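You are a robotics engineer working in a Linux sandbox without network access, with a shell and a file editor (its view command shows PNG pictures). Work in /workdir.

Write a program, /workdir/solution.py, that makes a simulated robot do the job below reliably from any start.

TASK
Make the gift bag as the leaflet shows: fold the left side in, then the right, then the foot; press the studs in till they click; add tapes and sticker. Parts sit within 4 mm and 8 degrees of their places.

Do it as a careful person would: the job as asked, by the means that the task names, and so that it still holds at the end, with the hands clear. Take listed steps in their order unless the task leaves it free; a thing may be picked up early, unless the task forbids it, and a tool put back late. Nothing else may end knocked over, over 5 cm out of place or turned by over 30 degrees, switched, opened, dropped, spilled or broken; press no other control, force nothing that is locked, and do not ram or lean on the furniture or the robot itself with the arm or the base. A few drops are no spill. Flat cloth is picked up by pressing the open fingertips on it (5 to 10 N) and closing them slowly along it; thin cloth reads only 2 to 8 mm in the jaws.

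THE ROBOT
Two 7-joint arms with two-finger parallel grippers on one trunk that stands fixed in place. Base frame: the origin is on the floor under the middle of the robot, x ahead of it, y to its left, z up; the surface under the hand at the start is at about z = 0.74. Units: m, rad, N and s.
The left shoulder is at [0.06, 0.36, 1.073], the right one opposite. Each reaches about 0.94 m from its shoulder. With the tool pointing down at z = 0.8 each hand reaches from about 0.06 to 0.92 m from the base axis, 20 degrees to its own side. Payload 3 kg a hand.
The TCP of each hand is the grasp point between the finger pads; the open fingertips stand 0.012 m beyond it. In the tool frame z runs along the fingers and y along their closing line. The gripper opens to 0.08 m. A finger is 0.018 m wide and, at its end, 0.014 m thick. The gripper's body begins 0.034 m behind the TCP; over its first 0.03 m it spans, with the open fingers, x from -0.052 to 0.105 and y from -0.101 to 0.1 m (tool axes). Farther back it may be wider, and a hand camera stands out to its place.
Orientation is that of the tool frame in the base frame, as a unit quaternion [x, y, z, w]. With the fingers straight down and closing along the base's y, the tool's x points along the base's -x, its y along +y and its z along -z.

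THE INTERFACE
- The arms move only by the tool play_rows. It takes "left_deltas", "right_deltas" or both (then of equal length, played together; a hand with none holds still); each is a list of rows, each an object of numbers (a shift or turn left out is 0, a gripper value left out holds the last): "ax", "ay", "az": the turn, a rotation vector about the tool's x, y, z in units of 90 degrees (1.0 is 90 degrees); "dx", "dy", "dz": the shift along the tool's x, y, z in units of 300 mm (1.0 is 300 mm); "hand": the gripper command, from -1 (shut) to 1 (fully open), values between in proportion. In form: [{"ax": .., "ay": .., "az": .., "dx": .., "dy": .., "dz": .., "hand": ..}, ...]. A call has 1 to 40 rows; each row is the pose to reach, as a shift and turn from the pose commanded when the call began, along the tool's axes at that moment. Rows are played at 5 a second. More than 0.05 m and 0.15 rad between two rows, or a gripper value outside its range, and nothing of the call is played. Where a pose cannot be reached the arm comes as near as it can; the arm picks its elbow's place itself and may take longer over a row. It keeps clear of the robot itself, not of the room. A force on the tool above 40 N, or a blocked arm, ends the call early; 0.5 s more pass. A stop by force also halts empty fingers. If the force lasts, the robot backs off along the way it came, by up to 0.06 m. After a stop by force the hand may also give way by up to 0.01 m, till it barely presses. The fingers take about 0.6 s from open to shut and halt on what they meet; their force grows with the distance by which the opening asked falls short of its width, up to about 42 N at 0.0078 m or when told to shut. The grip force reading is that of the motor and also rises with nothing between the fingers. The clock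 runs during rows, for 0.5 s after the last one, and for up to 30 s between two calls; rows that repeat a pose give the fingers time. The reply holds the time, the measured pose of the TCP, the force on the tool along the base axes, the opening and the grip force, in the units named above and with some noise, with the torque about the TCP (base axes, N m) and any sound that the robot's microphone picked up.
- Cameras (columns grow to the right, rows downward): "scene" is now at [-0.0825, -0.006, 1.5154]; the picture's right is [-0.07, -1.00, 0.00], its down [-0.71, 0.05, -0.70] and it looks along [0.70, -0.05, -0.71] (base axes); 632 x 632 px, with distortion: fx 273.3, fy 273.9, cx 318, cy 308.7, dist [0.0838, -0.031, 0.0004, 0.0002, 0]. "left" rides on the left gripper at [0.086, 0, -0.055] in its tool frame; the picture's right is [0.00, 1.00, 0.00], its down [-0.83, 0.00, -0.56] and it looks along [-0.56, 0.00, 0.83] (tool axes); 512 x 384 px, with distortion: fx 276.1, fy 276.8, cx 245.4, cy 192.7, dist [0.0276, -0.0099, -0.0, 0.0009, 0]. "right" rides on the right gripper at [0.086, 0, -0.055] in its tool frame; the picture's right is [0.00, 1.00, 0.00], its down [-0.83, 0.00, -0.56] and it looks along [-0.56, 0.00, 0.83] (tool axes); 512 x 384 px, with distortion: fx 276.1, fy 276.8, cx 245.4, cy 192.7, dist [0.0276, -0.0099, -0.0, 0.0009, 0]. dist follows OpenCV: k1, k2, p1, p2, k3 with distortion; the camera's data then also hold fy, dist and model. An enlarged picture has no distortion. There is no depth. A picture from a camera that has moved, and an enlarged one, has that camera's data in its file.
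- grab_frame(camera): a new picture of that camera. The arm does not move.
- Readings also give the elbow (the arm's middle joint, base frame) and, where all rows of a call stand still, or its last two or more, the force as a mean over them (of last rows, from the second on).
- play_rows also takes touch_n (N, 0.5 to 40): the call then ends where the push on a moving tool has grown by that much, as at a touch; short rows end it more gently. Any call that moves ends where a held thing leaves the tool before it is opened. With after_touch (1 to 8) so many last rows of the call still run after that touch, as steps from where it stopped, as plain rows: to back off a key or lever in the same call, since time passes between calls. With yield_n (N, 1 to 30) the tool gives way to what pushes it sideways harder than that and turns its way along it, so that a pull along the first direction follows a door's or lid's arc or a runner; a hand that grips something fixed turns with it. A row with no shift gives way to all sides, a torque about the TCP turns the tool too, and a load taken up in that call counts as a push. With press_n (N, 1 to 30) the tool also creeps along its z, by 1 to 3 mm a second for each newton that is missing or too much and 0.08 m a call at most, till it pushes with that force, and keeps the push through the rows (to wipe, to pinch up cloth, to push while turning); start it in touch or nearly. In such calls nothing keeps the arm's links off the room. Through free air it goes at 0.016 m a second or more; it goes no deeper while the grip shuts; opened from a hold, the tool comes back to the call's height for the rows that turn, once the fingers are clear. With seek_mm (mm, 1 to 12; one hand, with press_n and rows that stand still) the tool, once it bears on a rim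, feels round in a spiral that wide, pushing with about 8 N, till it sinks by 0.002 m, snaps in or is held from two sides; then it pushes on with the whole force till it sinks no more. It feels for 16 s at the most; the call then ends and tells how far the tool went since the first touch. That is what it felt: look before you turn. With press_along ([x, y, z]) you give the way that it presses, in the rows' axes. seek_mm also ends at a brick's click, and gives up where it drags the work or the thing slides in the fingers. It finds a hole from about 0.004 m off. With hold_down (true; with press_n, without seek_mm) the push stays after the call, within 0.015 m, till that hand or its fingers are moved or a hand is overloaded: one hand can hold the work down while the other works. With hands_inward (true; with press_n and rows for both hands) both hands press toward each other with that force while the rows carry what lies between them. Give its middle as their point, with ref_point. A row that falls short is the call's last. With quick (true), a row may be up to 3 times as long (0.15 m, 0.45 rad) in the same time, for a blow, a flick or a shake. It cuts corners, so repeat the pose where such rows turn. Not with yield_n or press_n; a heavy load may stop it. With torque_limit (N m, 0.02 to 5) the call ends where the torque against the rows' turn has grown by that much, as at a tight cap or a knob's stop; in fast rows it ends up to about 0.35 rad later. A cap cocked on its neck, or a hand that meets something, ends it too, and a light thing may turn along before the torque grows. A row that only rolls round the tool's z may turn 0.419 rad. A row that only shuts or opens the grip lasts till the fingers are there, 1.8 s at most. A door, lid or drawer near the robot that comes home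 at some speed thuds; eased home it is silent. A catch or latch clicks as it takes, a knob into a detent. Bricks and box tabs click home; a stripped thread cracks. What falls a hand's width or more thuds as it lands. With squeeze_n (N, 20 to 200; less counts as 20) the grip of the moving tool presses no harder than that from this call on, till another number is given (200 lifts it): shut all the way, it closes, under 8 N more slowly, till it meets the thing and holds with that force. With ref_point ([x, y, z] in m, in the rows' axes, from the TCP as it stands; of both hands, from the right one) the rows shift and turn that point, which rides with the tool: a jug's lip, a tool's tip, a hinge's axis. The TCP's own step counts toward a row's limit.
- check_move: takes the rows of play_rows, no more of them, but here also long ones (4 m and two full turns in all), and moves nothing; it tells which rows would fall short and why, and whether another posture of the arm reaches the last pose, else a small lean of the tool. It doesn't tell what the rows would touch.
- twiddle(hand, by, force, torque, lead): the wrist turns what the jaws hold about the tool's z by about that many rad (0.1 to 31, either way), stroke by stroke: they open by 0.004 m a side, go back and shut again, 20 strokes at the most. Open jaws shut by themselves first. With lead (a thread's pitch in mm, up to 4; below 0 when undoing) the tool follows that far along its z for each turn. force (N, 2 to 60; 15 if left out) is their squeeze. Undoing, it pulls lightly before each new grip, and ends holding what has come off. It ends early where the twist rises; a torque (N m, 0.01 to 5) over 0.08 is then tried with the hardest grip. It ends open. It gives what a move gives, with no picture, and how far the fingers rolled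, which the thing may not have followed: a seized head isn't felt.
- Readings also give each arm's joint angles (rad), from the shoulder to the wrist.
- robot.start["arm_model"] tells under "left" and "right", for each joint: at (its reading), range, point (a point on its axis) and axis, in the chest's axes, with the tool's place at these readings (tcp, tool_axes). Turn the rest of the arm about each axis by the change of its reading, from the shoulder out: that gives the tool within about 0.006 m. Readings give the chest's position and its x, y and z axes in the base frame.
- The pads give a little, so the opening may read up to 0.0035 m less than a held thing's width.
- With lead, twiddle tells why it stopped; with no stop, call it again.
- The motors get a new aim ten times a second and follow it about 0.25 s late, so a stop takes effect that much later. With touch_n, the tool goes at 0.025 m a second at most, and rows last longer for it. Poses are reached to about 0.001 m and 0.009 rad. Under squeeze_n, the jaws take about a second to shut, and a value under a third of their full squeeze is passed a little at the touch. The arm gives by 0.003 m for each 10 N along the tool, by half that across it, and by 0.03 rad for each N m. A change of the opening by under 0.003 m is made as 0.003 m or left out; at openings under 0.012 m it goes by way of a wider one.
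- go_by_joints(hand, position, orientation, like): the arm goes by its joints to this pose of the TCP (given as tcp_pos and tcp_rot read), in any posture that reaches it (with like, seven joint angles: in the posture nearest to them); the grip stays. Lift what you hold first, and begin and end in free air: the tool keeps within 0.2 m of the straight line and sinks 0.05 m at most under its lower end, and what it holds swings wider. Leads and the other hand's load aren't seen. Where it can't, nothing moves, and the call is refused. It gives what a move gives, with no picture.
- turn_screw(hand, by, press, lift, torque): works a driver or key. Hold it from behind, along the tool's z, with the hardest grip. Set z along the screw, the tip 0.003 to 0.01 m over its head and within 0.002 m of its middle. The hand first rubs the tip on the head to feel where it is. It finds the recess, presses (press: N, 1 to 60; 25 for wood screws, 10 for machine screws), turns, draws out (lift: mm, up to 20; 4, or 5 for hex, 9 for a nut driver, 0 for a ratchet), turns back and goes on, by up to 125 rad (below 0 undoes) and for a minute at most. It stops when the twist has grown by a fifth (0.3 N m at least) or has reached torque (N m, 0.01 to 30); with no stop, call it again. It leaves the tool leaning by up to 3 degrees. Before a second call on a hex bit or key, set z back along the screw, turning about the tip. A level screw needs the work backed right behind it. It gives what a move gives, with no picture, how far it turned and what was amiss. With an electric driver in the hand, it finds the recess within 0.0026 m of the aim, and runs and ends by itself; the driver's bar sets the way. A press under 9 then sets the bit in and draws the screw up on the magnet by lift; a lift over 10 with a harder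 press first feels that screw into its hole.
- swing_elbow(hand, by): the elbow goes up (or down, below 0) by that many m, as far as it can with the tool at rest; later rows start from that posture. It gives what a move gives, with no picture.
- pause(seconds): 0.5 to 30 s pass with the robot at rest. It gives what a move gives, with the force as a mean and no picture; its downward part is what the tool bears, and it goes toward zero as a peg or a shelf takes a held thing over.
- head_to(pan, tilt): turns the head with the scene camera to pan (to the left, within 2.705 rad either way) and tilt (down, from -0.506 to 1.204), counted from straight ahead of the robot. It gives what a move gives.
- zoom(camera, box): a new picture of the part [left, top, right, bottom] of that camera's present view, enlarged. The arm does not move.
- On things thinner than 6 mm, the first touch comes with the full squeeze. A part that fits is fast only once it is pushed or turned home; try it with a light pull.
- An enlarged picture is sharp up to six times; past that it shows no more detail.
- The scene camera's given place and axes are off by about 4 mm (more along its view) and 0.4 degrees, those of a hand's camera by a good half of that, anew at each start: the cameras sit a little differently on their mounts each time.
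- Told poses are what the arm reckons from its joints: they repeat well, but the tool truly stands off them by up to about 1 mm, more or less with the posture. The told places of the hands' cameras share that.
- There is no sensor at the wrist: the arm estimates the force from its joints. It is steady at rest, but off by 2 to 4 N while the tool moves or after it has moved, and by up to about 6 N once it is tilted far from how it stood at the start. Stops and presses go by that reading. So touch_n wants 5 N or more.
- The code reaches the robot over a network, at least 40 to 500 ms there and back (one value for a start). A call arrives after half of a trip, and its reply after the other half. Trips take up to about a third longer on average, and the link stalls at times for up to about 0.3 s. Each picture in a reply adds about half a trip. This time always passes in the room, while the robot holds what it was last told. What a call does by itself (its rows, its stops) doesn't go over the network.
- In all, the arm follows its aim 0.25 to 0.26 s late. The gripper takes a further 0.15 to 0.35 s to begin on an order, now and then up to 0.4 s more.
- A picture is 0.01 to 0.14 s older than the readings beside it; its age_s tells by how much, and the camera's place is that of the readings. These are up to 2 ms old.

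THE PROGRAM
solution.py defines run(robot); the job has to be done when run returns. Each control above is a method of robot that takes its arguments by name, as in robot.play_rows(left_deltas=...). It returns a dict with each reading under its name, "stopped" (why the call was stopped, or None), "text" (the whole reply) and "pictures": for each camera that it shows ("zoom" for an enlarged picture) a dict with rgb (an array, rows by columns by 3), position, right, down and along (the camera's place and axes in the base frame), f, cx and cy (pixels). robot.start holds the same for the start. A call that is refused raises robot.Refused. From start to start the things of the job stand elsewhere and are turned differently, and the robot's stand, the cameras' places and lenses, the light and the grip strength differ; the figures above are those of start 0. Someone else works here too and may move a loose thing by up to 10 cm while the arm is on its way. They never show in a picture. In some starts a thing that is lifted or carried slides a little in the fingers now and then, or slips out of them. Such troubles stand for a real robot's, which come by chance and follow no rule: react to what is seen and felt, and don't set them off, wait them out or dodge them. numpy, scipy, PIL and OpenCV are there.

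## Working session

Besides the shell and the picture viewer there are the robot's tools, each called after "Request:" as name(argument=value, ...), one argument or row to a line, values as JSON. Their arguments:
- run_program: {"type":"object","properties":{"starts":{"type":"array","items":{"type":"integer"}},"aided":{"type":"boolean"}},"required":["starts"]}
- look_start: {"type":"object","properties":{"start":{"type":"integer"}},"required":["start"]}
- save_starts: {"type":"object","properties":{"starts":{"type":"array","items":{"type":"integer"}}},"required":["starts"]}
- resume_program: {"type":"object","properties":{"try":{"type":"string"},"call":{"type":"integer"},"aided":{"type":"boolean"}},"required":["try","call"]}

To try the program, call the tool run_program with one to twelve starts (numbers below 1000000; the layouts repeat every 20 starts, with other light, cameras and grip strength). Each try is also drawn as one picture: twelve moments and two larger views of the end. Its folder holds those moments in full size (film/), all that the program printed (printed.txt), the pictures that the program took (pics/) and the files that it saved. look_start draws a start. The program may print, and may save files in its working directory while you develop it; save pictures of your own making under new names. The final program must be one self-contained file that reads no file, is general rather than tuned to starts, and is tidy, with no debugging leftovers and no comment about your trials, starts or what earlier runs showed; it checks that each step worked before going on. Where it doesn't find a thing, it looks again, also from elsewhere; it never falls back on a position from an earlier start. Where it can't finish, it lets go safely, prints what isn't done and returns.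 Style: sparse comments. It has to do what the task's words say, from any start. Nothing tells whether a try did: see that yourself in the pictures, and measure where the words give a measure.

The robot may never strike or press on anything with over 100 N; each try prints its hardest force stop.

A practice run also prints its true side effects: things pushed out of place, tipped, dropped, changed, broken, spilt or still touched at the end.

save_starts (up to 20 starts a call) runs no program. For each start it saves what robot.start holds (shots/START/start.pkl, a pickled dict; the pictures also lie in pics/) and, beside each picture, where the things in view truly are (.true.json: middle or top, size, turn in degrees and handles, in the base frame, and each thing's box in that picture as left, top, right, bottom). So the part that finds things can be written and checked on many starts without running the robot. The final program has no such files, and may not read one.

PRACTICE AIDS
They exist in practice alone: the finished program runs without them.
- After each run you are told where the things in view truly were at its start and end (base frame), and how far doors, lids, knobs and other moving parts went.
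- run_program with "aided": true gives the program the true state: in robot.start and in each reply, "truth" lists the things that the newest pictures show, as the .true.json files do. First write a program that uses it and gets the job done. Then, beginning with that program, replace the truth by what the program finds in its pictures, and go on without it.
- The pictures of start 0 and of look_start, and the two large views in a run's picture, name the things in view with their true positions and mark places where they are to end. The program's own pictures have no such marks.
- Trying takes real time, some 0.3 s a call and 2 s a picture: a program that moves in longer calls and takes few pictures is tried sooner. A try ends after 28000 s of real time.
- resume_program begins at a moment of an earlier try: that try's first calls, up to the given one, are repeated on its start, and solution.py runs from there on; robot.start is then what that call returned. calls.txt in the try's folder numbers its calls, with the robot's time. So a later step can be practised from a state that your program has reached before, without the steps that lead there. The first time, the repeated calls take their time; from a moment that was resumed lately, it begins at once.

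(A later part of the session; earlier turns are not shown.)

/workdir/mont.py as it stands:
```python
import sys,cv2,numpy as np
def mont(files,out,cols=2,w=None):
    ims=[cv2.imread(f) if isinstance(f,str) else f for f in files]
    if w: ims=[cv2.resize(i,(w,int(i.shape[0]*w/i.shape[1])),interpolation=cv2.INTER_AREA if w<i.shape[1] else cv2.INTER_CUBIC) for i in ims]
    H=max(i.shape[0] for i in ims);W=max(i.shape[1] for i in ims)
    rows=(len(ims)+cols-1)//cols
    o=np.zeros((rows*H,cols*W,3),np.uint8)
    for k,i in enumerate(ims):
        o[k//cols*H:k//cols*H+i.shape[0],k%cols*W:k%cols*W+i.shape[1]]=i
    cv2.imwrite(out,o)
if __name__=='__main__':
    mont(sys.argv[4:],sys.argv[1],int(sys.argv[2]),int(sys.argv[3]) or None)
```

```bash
        score, pose = find_label(self.overview, label, rack.world((-0.02, 0, RACK_TOP)), azimuth(rack.axes[:, 0]), 0.08, 0.001)
        if score < 0.15:
            raise Trouble(f"no {label[0]} is on the holder")
        return pose

    @staticmethod
    def pinch_pose(label, pose):
        return placing(PINCH, pointing(azimuth(pose.axes[:, 1]), roll=rad(38)), pose.world((-label[2] / 6, 0, 0)))

    def lay_poses(self, label):
        _, _, length, _, v = label
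        radius = 2 * length / 3 - 0.0004
        return [placing(PINCH, pointing(self.sheet.yaw + np.pi / 2, roll=rad(roll)),
                        self.sheet.at(length / 2 - radius * np.cos(rad(angle)), v, 0.0028 + radius * np.sin(rad(angle))))
                for angle, roll in LAY_SWEEP + ((0, -2),)]

    def label_needs(self, label):
        sheet, poses = self.sheet, self.lay_poses(label)
        pinch = self.pinch_pose(label, self.label_on_rack(label))
        supports = np.array([sheet.at(u, v) for u in (-0.05, 0.07) for v in (min(label[4], 0.0) - 0.035, 0.09)])
        return ([sheet, sheet.moved(sheet.at(0.025, 0), sheet.yaw)], [(self.right, pose, 0.06) for pose in (poses[0], poses[4], poses[-1])],
                supports, surface(hand_boxes(pinch, 0.05), 0.02) + Z * 0.008)

    def peel(self, label):
        """Pinches the free end of a strip and peels it off the holder."""
        arm, pose = self.right, self.label_on_rack(label)
        yaw = azimuth(pose.axes[:, 1])
        for view in self.looks(arm, pose.at, 0.2, (yaw, yaw - 1.2), width=0.05):
            score, pose = find_label(view, label, pose.at, yaw - np.pi / 2, 0.02, 0.0004)
            if score > 0.5:
                break
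        else:
            raise Trouble(f"the {label[0]} isn't where it was")
        pinch, along = self.pinch_pose(label, pose), pose.axes[:, 0]
        self.travel(arm, pinch + pinch.axes[:, 2] * -0.04, 0.05, 0.12)
        arm.move(pinch, step=0.01)
        arm.grip(0.0)
        arm.move(pinch + Z * 0.008, pinch + (Z * 0.02 + along * 0.005), pinch + (Z * 0.06 + along * 0.01), step=0.005)

    def label_error(self, label):
        """How far a strip lies from its place on the bag: metres and radians, or None if it isn't there."""
        place = self.sheet.at(0, label[4], 0.003)
        for view in self.looks(self.right, self.sheet.at(0, label[4] / 2), 0.26, (0.0, 1.2), width=WIDE):
            self.sheet, share = find_sheet(view, [self.sheet], 0.06, 0.24)
            place = self.sheet.at(0, label[4], 0.003)
            score, pose = find_label(view, label, place, self.sheet.yaw, 0.025, 0.0005)
            if share > 0.45 and score > 0.4:
                return pose, apart(pose.at, place), abs(wrap(azimuth(pose.axes[:, 0]) - self.sheet.yaw))
        return None

    def stick(self, label):
        arm = self.right
        self.survey()
        self.make_room(lambda: self.label_needs(label))
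        self.peel(label)
        self.travel(arm, self.lay_poses(label)[0] + Z * 0.07, low=0.13)
        self.refit([self.rig.picture("right")])
        poses = self.lay_poses(label)
        arm.move(poses[0] + Z * 0.01)
        arm.move(*poses[:5], step=0.004)
        arm.move(*poses[5:-1], step=0.003)
        arm.move(poses[-1] + Z * -0.004, step=0.002)
        arm.grip(0.016)
        arm.grip(0.06)
        arm.move(arm.aim + Z * 0.06, step=0.01)
        self.sheet = self.sheet.moved(self.sheet.at(0.02, 0), self.sheet.yaw)
        found = self.label_error(label)
        if found is None:
            raise Trouble(f"the {label[0]} isn't on the bag")
        pose, offset, twist = found
        spots = [placing(Z * TIP, pointing(azimuth(pose.axes[:, 1])), pose.world((part * label[2] / 3, 0, 0))) for part in (1, 0, -1)]
        self.travel(arm, spots[0] + Z * 0.03, 0.0)
        arm.move(*[spot + Z * height for spot in spots for height in (0.008, -0.004, -0.004, -0.004, 0.008)], step=0.004)
        arm.move(arm.aim + Z * 0.05)
        if offset > 0.004 or twist > rad(8):
            self.flaws.append(f"the {label[0]} lies {1000 * offset:.0f} mm and {deg(twist):.0f} degrees off")

    def finish_flap(self, flap):
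        for _ in range(3):
            if self.is_folded(flap):
                return
            self.clear_studs()
            if flap == LEFT_FLAP and self.sheet.angles[flap] < 1.0:
                self.square_up()
                self.clear_studs()
            self.fold(flap)
        if not self.is_folded(flap):
            raise Trouble("the flap springs back")

    def recover(self):
        """Lets go safely and gets both hands clear."""
        for arm in self.rig.arms:
            if arm.aim.at[2] < self.table_z + 0.08:
                arm.move(arm.aim + Z * 0.02, arm.aim + Z * 0.05, step=0.01)
        if self.holds_stud():
            self.set_aside()
        self.survey()

    def attempt(self, name, step, *arguments):
        for _ in range(5):
            try:
                return step(*arguments) or True
            except Trouble as trouble:
                print(f"{name}: {trouble}")
            try:
                self.recover()
            except Trouble as trouble:
                print(f"getting clear: {trouble}")
        return False

    def make(self):
        """Does the steps in their order. Gives what isn't done."""
        self.flaws = []
        steps = ([("finding the sheet", self.calibrate)]
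                 + [(f"folding the {name}", self.finish_flap, flap) for flap, name in enumerate(FLAP_NAMES)]
                 + [(f"stud {k + 1}", self.set_stud, place) for k, place in enumerate(STUD_PLACES)]
                 + [(f"the {label[0]}", self.stick, label) for label in LABELS])
        while steps and self.attempt(*steps[0]):
            steps.pop(0)
        self.attempt("parking", self.park, self.rig.arms)
        return self.flaws + [step[0] for step in steps]


def run(robot):
    undone = BagMaker(robot).make()
    print("Not done: " + "; ".join(undone) if undone else "The gift bag is made.")
E
cat > dev/hooks.py <<'E'


# ---- dev hooks
np.set_printoptions(precision=1,suppress=True,linewidth=200)
import time as _time
LOG=open('log.txt','w')
def log(*a): print(*a,file=LOG,flush=True)
_call=Rig.call
def call(self,name,**k):
    r=_call(self,name,**k); self.n=getattr(self,'n',0)+1
    if name in('grab_frame','zoom') and 'truth' in r:
        self.truth=r['truth']
    if 'clock' in r: self.clock=r['clock']
    odd=[l for l in r['text'].splitlines() if l.startswith('heard') or 'short' in l or 'someone' in l.lower()]
    if odd or r.get('stopped'): log('   !',self.n,odd,r.get('stopped'))
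    return r
Rig.call=call
def T(job,name): return [t for t in getattr(job.rig,'truth',[]) if t['name']==name]
def sheet_err(job):
    t=T(job,'printed sheet'); s=job.sheet
    if not t or s is None: return ''
    an=[(T(job,'printed sheet %s flap'%n) or [{}])[0].get('now') for n in('left','right','foot')]
    return 'S(%.3f %.3f %.0f) err %s %.1f ang %s true %s'%(*s.centre[:2],deg(s.yaw),(s.centre-t[0]['centre']-Z*0.001)*1e3,deg(wrap(s.yaw-rad(t[0]['yaw']))),deg(s.angles).round(),[re.sub(r'[^0-9.]','',str(a))[:5] for a in an])
import re
def hook(cls,name,after=None,before=None):
    f=getattr(cls,name)
    def g(self,*a,**k):
        rig=getattr(self,'rig',self)
        if before: log('%4d %5.0f >%s'%(getattr(rig,'n',0),getattr(rig,'clock',0),name),before(self,*a))
        r=f(self,*a,**k)
        if after: log('%4d %5.0f  %s'%(rig.n,getattr(rig,'clock',0),name),after(self,r,*a))
        return r
    setattr(cls,name,g)
def stud_err(job,r,*a):
    t=T(job,'gold press stud'); o='at %s tilt %.0f az %.0f misfit %.2f'%(r.centre*1e3,deg(r.tilt),deg(azimuth(r.axis)),r.misfit)
    if t:
        t=min(t,key=lambda t:apart(np.array(t['centre']),r.centre)); o+=' err %s true tilt %s'%((r.centre-0.002*r.axis-t['centre'])*1e3,t['tilt'])
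    return o+' others %s'%sorted({(int(round(deg(s.tilt),-1)),round(float(m),1)) for m,s in r.fits},key=lambda x:x[1])[:3]
def lab_err(job,r,label):
    o='' if r is None else 'seen %s %.1f'%(job.sheet.local(r[0].at)[:2]*1e3,deg(r[2]))
    t=T(job,'printed sheet')
    if t:
        s=job.sheet.moved(np.array(t[0]['centre']),rad(t[0]['yaw']))
        o+=' true '+str([(s.local(np.array(q['centre']))*1e3,round(q['yaw']-t[0]['yaw'],1)) for q in T(job,'white tape strip')+T(job,'purple sticker') if apart(np.array(q['centre']),s.at(0,label[4]))<0.03])
    return o
hook(Workplace,'survey',lambda j,r:sheet_err(j)+' studs %s fix %d'%([(p[:2]*1e3).round().astype(int).tolist() for p in j.studs],len(j.fixtures)))
hook(Workplace,'calibrate',lambda j,r:sheet_err(j)+' mounts %s'%{k:(v*1e3).round(2).tolist() for k,v in j.rig.mounts.items()})
hook(Workplace,'refit',lambda j,r,*a:sheet_err(j))
hook(Workplace,'free_shift',lambda j,r,*a:'%s cost %.3f room %.3f'%(r[0]*1e3,r[1],r[2]))
hook(Workplace,'drag',before=lambda j,s:s*1e3)
hook(Arm,'press',lambda a,r,t,f:'%s want %.0f load %.1f depth %.1f sunk %.1f'%(a.side,f,a.load,(t.at-a.aim.at)[2]*1e3,(t.at-a.pose.at)[2]*1e3))
hook(Folder,'fold',before=lambda j,f:f)
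hook(StudSetter,'examine',stud_err)
hook(StudSetter,'grasp_plan',lambda j,r,s:'yaw %.0f pitch %.0f room %.3f'%(deg(j.left.yaw(r[0])),deg(np.arcsin(r[0].axes[2,0])),r[1]))
hook(StudSetter,'pick',lambda j,r,s:'w %.4f'%j.left.width)
hook(StudSetter,'set_aside',lambda j,r:'%s pitch %.0f'%(r*1e3,deg(np.arcsin(j.left.aim.axes[2,0]))))
hook(StudSetter,'push_home',lambda j,r,t:r)
hook(BagMaker,'peel',lambda j,r,l:'w %.4f'%j.right.width)
hook(BagMaker,'label_error',lab_err)
hook(BagMaker,'attempt',before=lambda j,n,*a:n)
hook(BagMaker,'recover',before=lambda j:'')
E
cat > build.sh <<'E'
#!/bin/sh
# build.sh [extra dev files]: no argument = final program
cd /workdir; cat src/*.py "$@" > solution.py; python3 -c "import ast;ast.parse(open('solution.py').read())"; wc -l solution.py
E
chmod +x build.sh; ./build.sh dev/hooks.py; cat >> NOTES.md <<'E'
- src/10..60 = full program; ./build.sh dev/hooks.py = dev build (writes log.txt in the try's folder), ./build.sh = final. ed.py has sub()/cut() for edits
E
```

```text
1471 solution.py
```

Request:
run_program(
  starts=[44],
  aided=true,
)

```text
start 44: the program ran to its end; ended at 1069 s after 512 calls; force stops 0; side effects: none; picture: runs/028_start44/film.png
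truly, at the start (base frame, m): printed sheet middle [0.562, 0.043, 0.74], turned -88.0 degrees; white tape strip middle [0.464, -0.299, 0.785], turned -120.0 degrees; white tape strip middle [0.516, -0.329, 0.785], turned -120.0 degrees; purple sticker middle [0.573, -0.36, 0.786], turned -120.0 degrees; gold press stud middle [0.484, 0.315, 0.747], turned 121.0 degrees; gold press stud middle [0.643, 0.352, 0.747], turned 152.0 degrees; gold press stud middle [0.661, 0.234, 0.747], turned -44.0 degrees; printed sheet right flap middle [0.569, -0.081, 0.756], turned to 19.7 degrees (shut 180.0, open 0.0); tape strip holder middle [0.51, -0.349, 0.762], turned -120.0 degrees; stud holder middle [0.568, 0.29, 0.748], turned -90.0 degrees; printed sheet left flap middle [0.559, 0.166, 0.756], turned to 19.7 degrees (shut 180.0, open 0.0); printed sheet foot flap middle [0.435, 0.038, 0.751], turned to 32.0 degrees (shut 180.0, open 0.0); leaflet middle [0.826, -0.001, 0.873], turned -90.0 degrees
truly, at the end (base frame, m): printed sheet middle [0.527, -0.075, 0.74], turned -88.0 degrees; white tape strip middle [0.464, -0.299, 0.785], turned -120.0 degrees; white tape strip middle [0.525, -0.319, 0.768], turned -121.0 degrees; purple sticker middle [0.573, -0.36, 0.786], turned -120.0 degrees; gold press stud middle [0.484, 0.315, 0.747], turned 121.0 degrees; gold press stud middle [0.643, 0.352, 0.747], turned 152.0 degrees; gold press stud middle [0.661, 0.234, 0.747], turned -44.0 degrees; tape strip holder middle [0.51, -0.349, 0.762], turned -120.0 degrees; stud holder middle [0.568, 0.29, 0.748], turned -90.0 degrees
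truly, parts that move: printed sheet right flap turns from 180 (shut) to 0 (open) degrees: 19.7 at the start, 19.1 to 180.3 on the way, 179.4 at the end; printed sheet left flap turns from 180 (shut) to 0 (open) degrees: 19.7 at the start, 18.7 to 180.3 on the way, 179.3 at the end; printed sheet foot flap turns from 180 (shut) to 0 (open) degrees: 32 at the start, 32 to 180.3 on the way, 166.4 at the end
folding the left side: the stud isn't to be seen there
folding the left side: the stud isn't to be seen there
folding the left side: the stud isn't to be seen there
folding the left side: the stud isn't to be seen there
folding the foot: the flap springs back
folding the foot: the flap springs back
folding the foot: the flap springs back
folding the foot: the flap springs back
folding the foot: the flap springs back
Not done: folding the foot; stud 1; stud 2; stud 3; the first tape; the second tape; the sticker
```

```bash
cd /workdir; ls runs/028_start44; cut -c1-210 runs/028_start44/log.txt | head -90
```

```text
calls.txt
film
film.png
log.txt
pics
printed.txt
solution.py
   0     0 >attempt finding the sheet
   5     4  survey S(0.556 0.035 -88) err [-6.  -8.2 -0. ] 0.3 ang [20. 21. 32.] true ['', '', ''] studs [[478, 305], [654, 224], [636, 342]] fix 3
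  19    34  calibrate S(0.562 0.043 -88) err [ 0.4 -0.4 -0.1] 0.3 ang [20. 20. 32.] true ['19.7', '19.7', '32.0'] mounts {'left': [-0.49, -0.15, 0.54, -1.23, -2.9, 0.47], 'right': [-0.54, -1.08, 1.73, 1.72, 3.9
  19    34 >attempt folding the left side
  22    39  survey S(0.562 0.043 -88) err [-0.1 -0.5 -0.1] 0.3 ang [20. 20. 32.] true ['', '', ''] studs [[484, 314], [660, 232], [642, 350]] fix 3
  30    63 >recover 
  33    68  survey S(0.562 0.042 -88) err [-0.2 -0.7 -0.1] 0.3 ang [20. 20. 32.] true ['', '', ''] studs [[484, 314], [660, 232], [642, 350]] fix 3
  35    68  survey S(0.562 0.042 -88) err [-0.1 -0.5 -0.1] 0.3 ang [20. 20. 32.] true ['', '', ''] studs [[484, 314], [660, 232], [642, 351]] fix 3
  43    95 >recover 
  46   100  survey S(0.562 0.042 -88) err [-0.  -0.6 -0.1] 0.3 ang [20. 20. 32.] true ['', '', ''] studs [[484, 314], [660, 232], [642, 351]] fix 3
  48   100  survey S(0.562 0.042 -88) err [-0.1 -0.5 -0.1] 0.3 ang [20. 20. 32.] true ['', '', ''] studs [[484, 314], [660, 232], [642, 350]] fix 3
  56   127 >recover 
  59   132  survey S(0.562 0.042 -88) err [-0.1 -0.6 -0.1] 0.3 ang [20. 20. 32.] true ['', '', ''] studs [[484, 314], [660, 232], [642, 351]] fix 3
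  61   132  survey S(0.562 0.042 -88) err [-0.  -0.6 -0.1] 0.3 ang [20. 20. 32.] true ['', '', ''] studs [[484, 314], [660, 232], [642, 351]] fix 3
  69   158 >recover 
  72   164  survey S(0.562 0.043 -88) err [ 0.1 -0.4 -0.2] 0.3 ang [20. 20. 32.] true ['', '', ''] studs [] fix 3
  74   164  survey S(0.562 0.043 -88) err [ 0.2 -0.4 -0.2] 0.3 ang [20. 20. 32.] true ['', '', ''] studs [] fix 3
  74   164 >fold 0
  74   164  free_shift [ -50. -110.   -0.] cost 0.121 room -0.089
  74   164 >drag [ -50. -110.   -0.]
  76   174  refit S(0.563 0.043 -88) err [ 0.8 -0.1 -0.1] 0.3 ang [20. 20. 32.] true ['19.7', '19.7', '32.0']
  79   179  press left want 15 load 14.8 depth 5.5 sunk -0.4
  84   188  survey S(0.516 -0.066 -90) err [-0.6 -0.3 -0.1] 0.3 ang [19. 19. 32.] true ['', '', ''] studs [[660, 232]] fix 3
  84   188  free_shift [0. 0. 0.] cost 0.000 room 0.030
  86   196  refit S(0.517 -0.067 -90) err [ 0.2 -1.4 -0.2] 0.2 ang [19. 19. 29.] true ['18.7', '19.1', '32.0']
  90   202  press right want 14 load 14.3 depth 5.0 sunk 0.0
  91   202  refit S(0.517 -0.065 -90) err [-0.3  0.9 -0.1] 0.4 ang [19. 19. 30.] true ['18.7', '19.1', '32.0']
  96   214  press left want 25 load 23.0 depth 8.5 sunk -0.0
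 104   225  survey S(0.517 -0.066 -90) err [-0.6 -0.4 -0.1] 0.3 ang [172.  19.  32.] true ['', '', ''] studs [[661, 233], [642, 349]] fix 3
 104   225 >attempt folding the right side
 106   225  survey S(0.518 -0.066 -90) err [-0.4 -0.3 -0.1] 0.3 ang [173.  19.  32.] true ['', '', ''] studs [[660, 233], [642, 349]] fix 3
 106   225 >fold 1
 106   225  free_shift [0. 0. 0.] cost 0.000 room 0.030
 108   235  refit S(0.518 -0.065 -90) err [-0.3  0.6 -0.1] 0.3 ang [173.  19.  32.] true ['173.8', '19.1', '32.0']
 112   241  press left want 14 load 12.7 depth 4.6 sunk -0.2
 113   241  refit S(0.518 -0.067 -90) err [ 0.  -1.1 -0.1] 0.2 ang [173.  19.  31.] true ['180.3', '19.1', '32.0']
 119   255  press right want 25 load 25.2 depth 9.9 sunk -0.3
 127   266  survey S(0.519 -0.066 -90) err [ 0.9  0.2 -0.1] 0.3 ang [175. 174.  31.] true ['', '', ''] studs [[661, 233], [643, 349]] fix 3
 127   266 >attempt folding the foot
 129   266  survey S(0.519 -0.066 -90) err [ 0.9  0.1 -0.1] 0.3 ang [175. 174.  31.] true ['', '', ''] studs [[660, 232], [642, 349]] fix 3
 129   266 >fold 2
 129   266  free_shift [0. 0. 0.] cost 0.000 room 0.032
 131   280  refit S(0.519 -0.067 -90) err [ 0.8 -0.7 -0.1] 0.4 ang [175. 174.  30.] true ['175.1', '173.8', '32.0']
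 135   286  press right want 14 load 16.2 depth 5.1 sunk -0.5
 136   286  refit S(0.518 -0.065 -90) err [-1.3  0.8 -0.1] 0.5 ang [175. 174.  32.] true ['180.1', '180.3', '32.0']
 141   297  press left want 25 load 23.9 depth 7.6 sunk -0.9
 149   310  survey S(0.521 -0.067 -89) err [ 1.9 -1.  -0.1] 0.7 ang [180. 180.  70.] true ['', '', ''] studs [[484, 313], [660, 233], [642, 350]] fix 3
 153   324  refit S(0.520 -0.066 -90) err [ 0.7 -0.5 -0. ] 0.4 ang [179. 179. 100.] true ['179.3', '179.4', '166.3']
 153   324 >fold 2
 153   324  free_shift [0. 0. 0.] cost 0.000 room 0.032
 155   333  refit S(0.519 -0.067 -90) err [ 0.3 -1.2 -0. ] 0.3 ang [179. 179. 100.] true ['179.3', '179.4', '166.3']
 159   339  press right want 14 load 13.6 depth 5.0 sunk -0.6
 160   339  refit S(0.520 -0.066 -90) err [ 0.9 -0.1 -0. ] 0.4 ang [179. 179. 101.] true ['180.1', '180.3', '166.3']
 166   351  press left want 25 load 25.0 depth 8.0 sunk -0.8
 174   365  survey S(0.522 -0.068 -89) err [ 3.3 -0.6 -0. ] 0.7 ang [180. 180.  71.] true ['', '', ''] studs [[484, 314], [660, 233], [642, 350]] fix 3
 178   378  refit S(0.520 -0.067 -89) err [1.2 0.  0. ] 0.5 ang [179. 179. 100.] true ['179.3', '179.4', '166.3']
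 178   378 >fold 2
 178   378  free_shift [0. 0. 0.] cost 0.000 room 0.034
 180   386  refit S(0.520 -0.068 -90) err [ 0.9 -0.9  0. ] 0.4 ang [179. 179. 101.] true ['179.3', '179.4', '166.3']
 184   392  press right want 14 load 12.4 depth 4.7 sunk -0.2
 185   392  refit S(0.520 -0.067 -89) err [1.4 0.4 0. ] -0.4 ang [179. 179. 101.] true ['180.1', '180.3', '166.3']
 190   403  press left want 25 load 25.0 depth 8.1 sunk -0.9
 198   416  survey S(0.522 -0.068 -89) err [ 2.3 -0.2  0. ] -0.0 ang [180. 180.  91.] true ['', '', ''] studs [[484, 314], [660, 233], [642, 350]] fix 3
 202   430  refit S(0.521 -0.068 -89) err [1.2 0.2 0.1] -0.4 ang [179. 179. 100.] true ['179.3', '179.4', '166.4']
 202   430 >recover 
 205   434  survey S(0.522 -0.068 -89) err [ 2.  -0.2  0.1] -0.1 ang [180. 180. 101.] true ['', '', ''] studs [[484, 314], [660, 233], [642, 350]] fix 3
 207   434  survey S(0.522 -0.068 -89) err [ 2.1 -0.1  0.1] -0.1 ang [180. 180. 102.] true ['', '', ''] studs [[484, 314], [660, 233], [642, 350]] fix 3
 211   449  refit S(0.521 -0.068 -89) err [1.  0.4 0.1] -0.4 ang [179. 179. 100.] true ['179.3', '179.4', '166.4']
 211   449 >fold 2
 211   449  free_shift [0. 0. 0.] cost 0.000 room 0.035
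 213   458  refit S(0.521 -0.069 -89) err [ 0.9 -0.5  0.1] -0.4 ang [179. 180. 101.] true ['179.3', '179.4', '166.4']
 216   463  press right want 14 load 12.0 depth 3.6 sunk -0.3
 217   463  refit S(0.521 -0.067 -89) err [1.  0.8 0.1] -0.3 ang [179. 179. 101.] true ['180.1', '180.3', '166.4']
 222   473  press left want 25 load 25.4 depth 8.0 sunk -1.0
 230   487  survey S(0.523 -0.069 -89) err [ 3.  -0.   0.1] -0.1 ang [180. 180.  71.] true ['', '', ''] studs [[484, 314], [642, 350], [660, 233]] fix 3
 234   500  refit S(0.521 -0.068 -89) err [1.3 0.8 0.2] -0.2 ang [179. 179. 100.] true ['179.3', '179.4', '166.6']
 234   500 >fold 2
 234   500  free_shift [0. 0. 0.] cost 0.000 room 0.036
 236   508  refit S(0.521 -0.069 -89) err [ 0.8 -0.3  0.2] -0.3 ang [179. 180. 101.] true ['179.3', '179.4', '166.6']
 240   514  press right want 14 load 14.1 depth 4.5 sunk -0.1
 241   514  refit S(0.521 -0.068 -89) err [1.2 0.2 0.2] -0.2 ang [179. 180. 101.] true ['180.1', '180.3', '166.6']
 246   525  press left want 25 load 24.0 depth 8.1 sunk -0.8
 254   538  survey S(0.524 -0.070 -89) err [ 3.  -0.6  0.2] 0.0 ang [180. 180.  61.] true ['', '', ''] studs [[483, 314], [642, 350], [660, 233]] fix 3
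 254   538 >fold 2
 254   538  free_shift [0. 0. 0.] cost 0.000 room 0.038
 256   547  refit S(0.521 -0.070 -89) err [ 0.5 -1.5  0.2] -0.2 ang [180. 180.  61.] true ['179.3', '179.4', '166.4']
 260   553  press right want 14 load 15.7 depth 4.7 sunk -0.2
 261   553  refit S(0.521 -0.069 -89) err [0.4 0.3 0.2] -0.1 ang [180. 179.  61.] true ['180.1', '180.3', '166.4']
 266   564  press left want 25 load 24.0 depth 8.4 sunk -0.8
 274   577  survey S(0.524 -0.071 -89) err [ 2.  -0.6  0.2] 0.1 ang [180. 180. 101.] true ['', '', ''] studs [[484, 314], [642, 350], [660, 232]] fix 3
```

```bash
cd /workdir && ls runs/028_start44/pics/*.png | sed 's/.*pics.//;s/.png//' | head -70 | tr '\n' ' '; sed -n 66,76p runs/028_start44/calls.txt | tr '\n' ';'; cd runs/028_start44/pics; python3 /workdir/mont.py /tmp/a.png 4 450 $(ls 0[67]*zoom.png | tail -5) $(ls 15[0-4]*left.png) $(ls *zoom.png | tail -2 | head -1)
```

```text
000_left 000_right 000_scene 003_scene 004_zoom 005_zoom 006_zoom 009_left 011_left 014_left 018_right 020_right 023_right 026_zoom 027_zoom 030_zoom 032_zoom 035_zoom 038_zoom 041_zoom 042_zoom 043_zoom 044_zoom 047_zoom 050_zoom 053_zoom 056_zoom 059_zoom 060_zoom 061_zoom 062_zoom 065_zoom 068_zoom 070_zoom 074_zoom 076_zoom 077_zoom 079_zoom 080_zoom 082_zoom 085_zoom 087_zoom 090_zoom 092_zoom 093_zoom 094_zoom 096_zoom 098_left 107_zoom 108_zoom 110_right 116_left 130_zoom 131_zoom 132_zoom 133_zoom 135_left 141_right 156_zoom 157_zoom 158_zoom 159_zoom 161_right 167_left 180_zoom 181_zoom 184_left 186_left 189_right 194_left 66 150.8 s play_rows;67 151.1 s zoom;68 158.2 s play_rows;69 158.5 s zoom;70 163.7 s play_rows;71 163.9 s zoom;72 166.4 s zoom;73 166.9 s zoom;74 169.2 s zoom;75 173.7 s play_rows;76 174.0 s grab_frame;ls: cannot access '15[0-4]*left.png':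 No such file or directory
```

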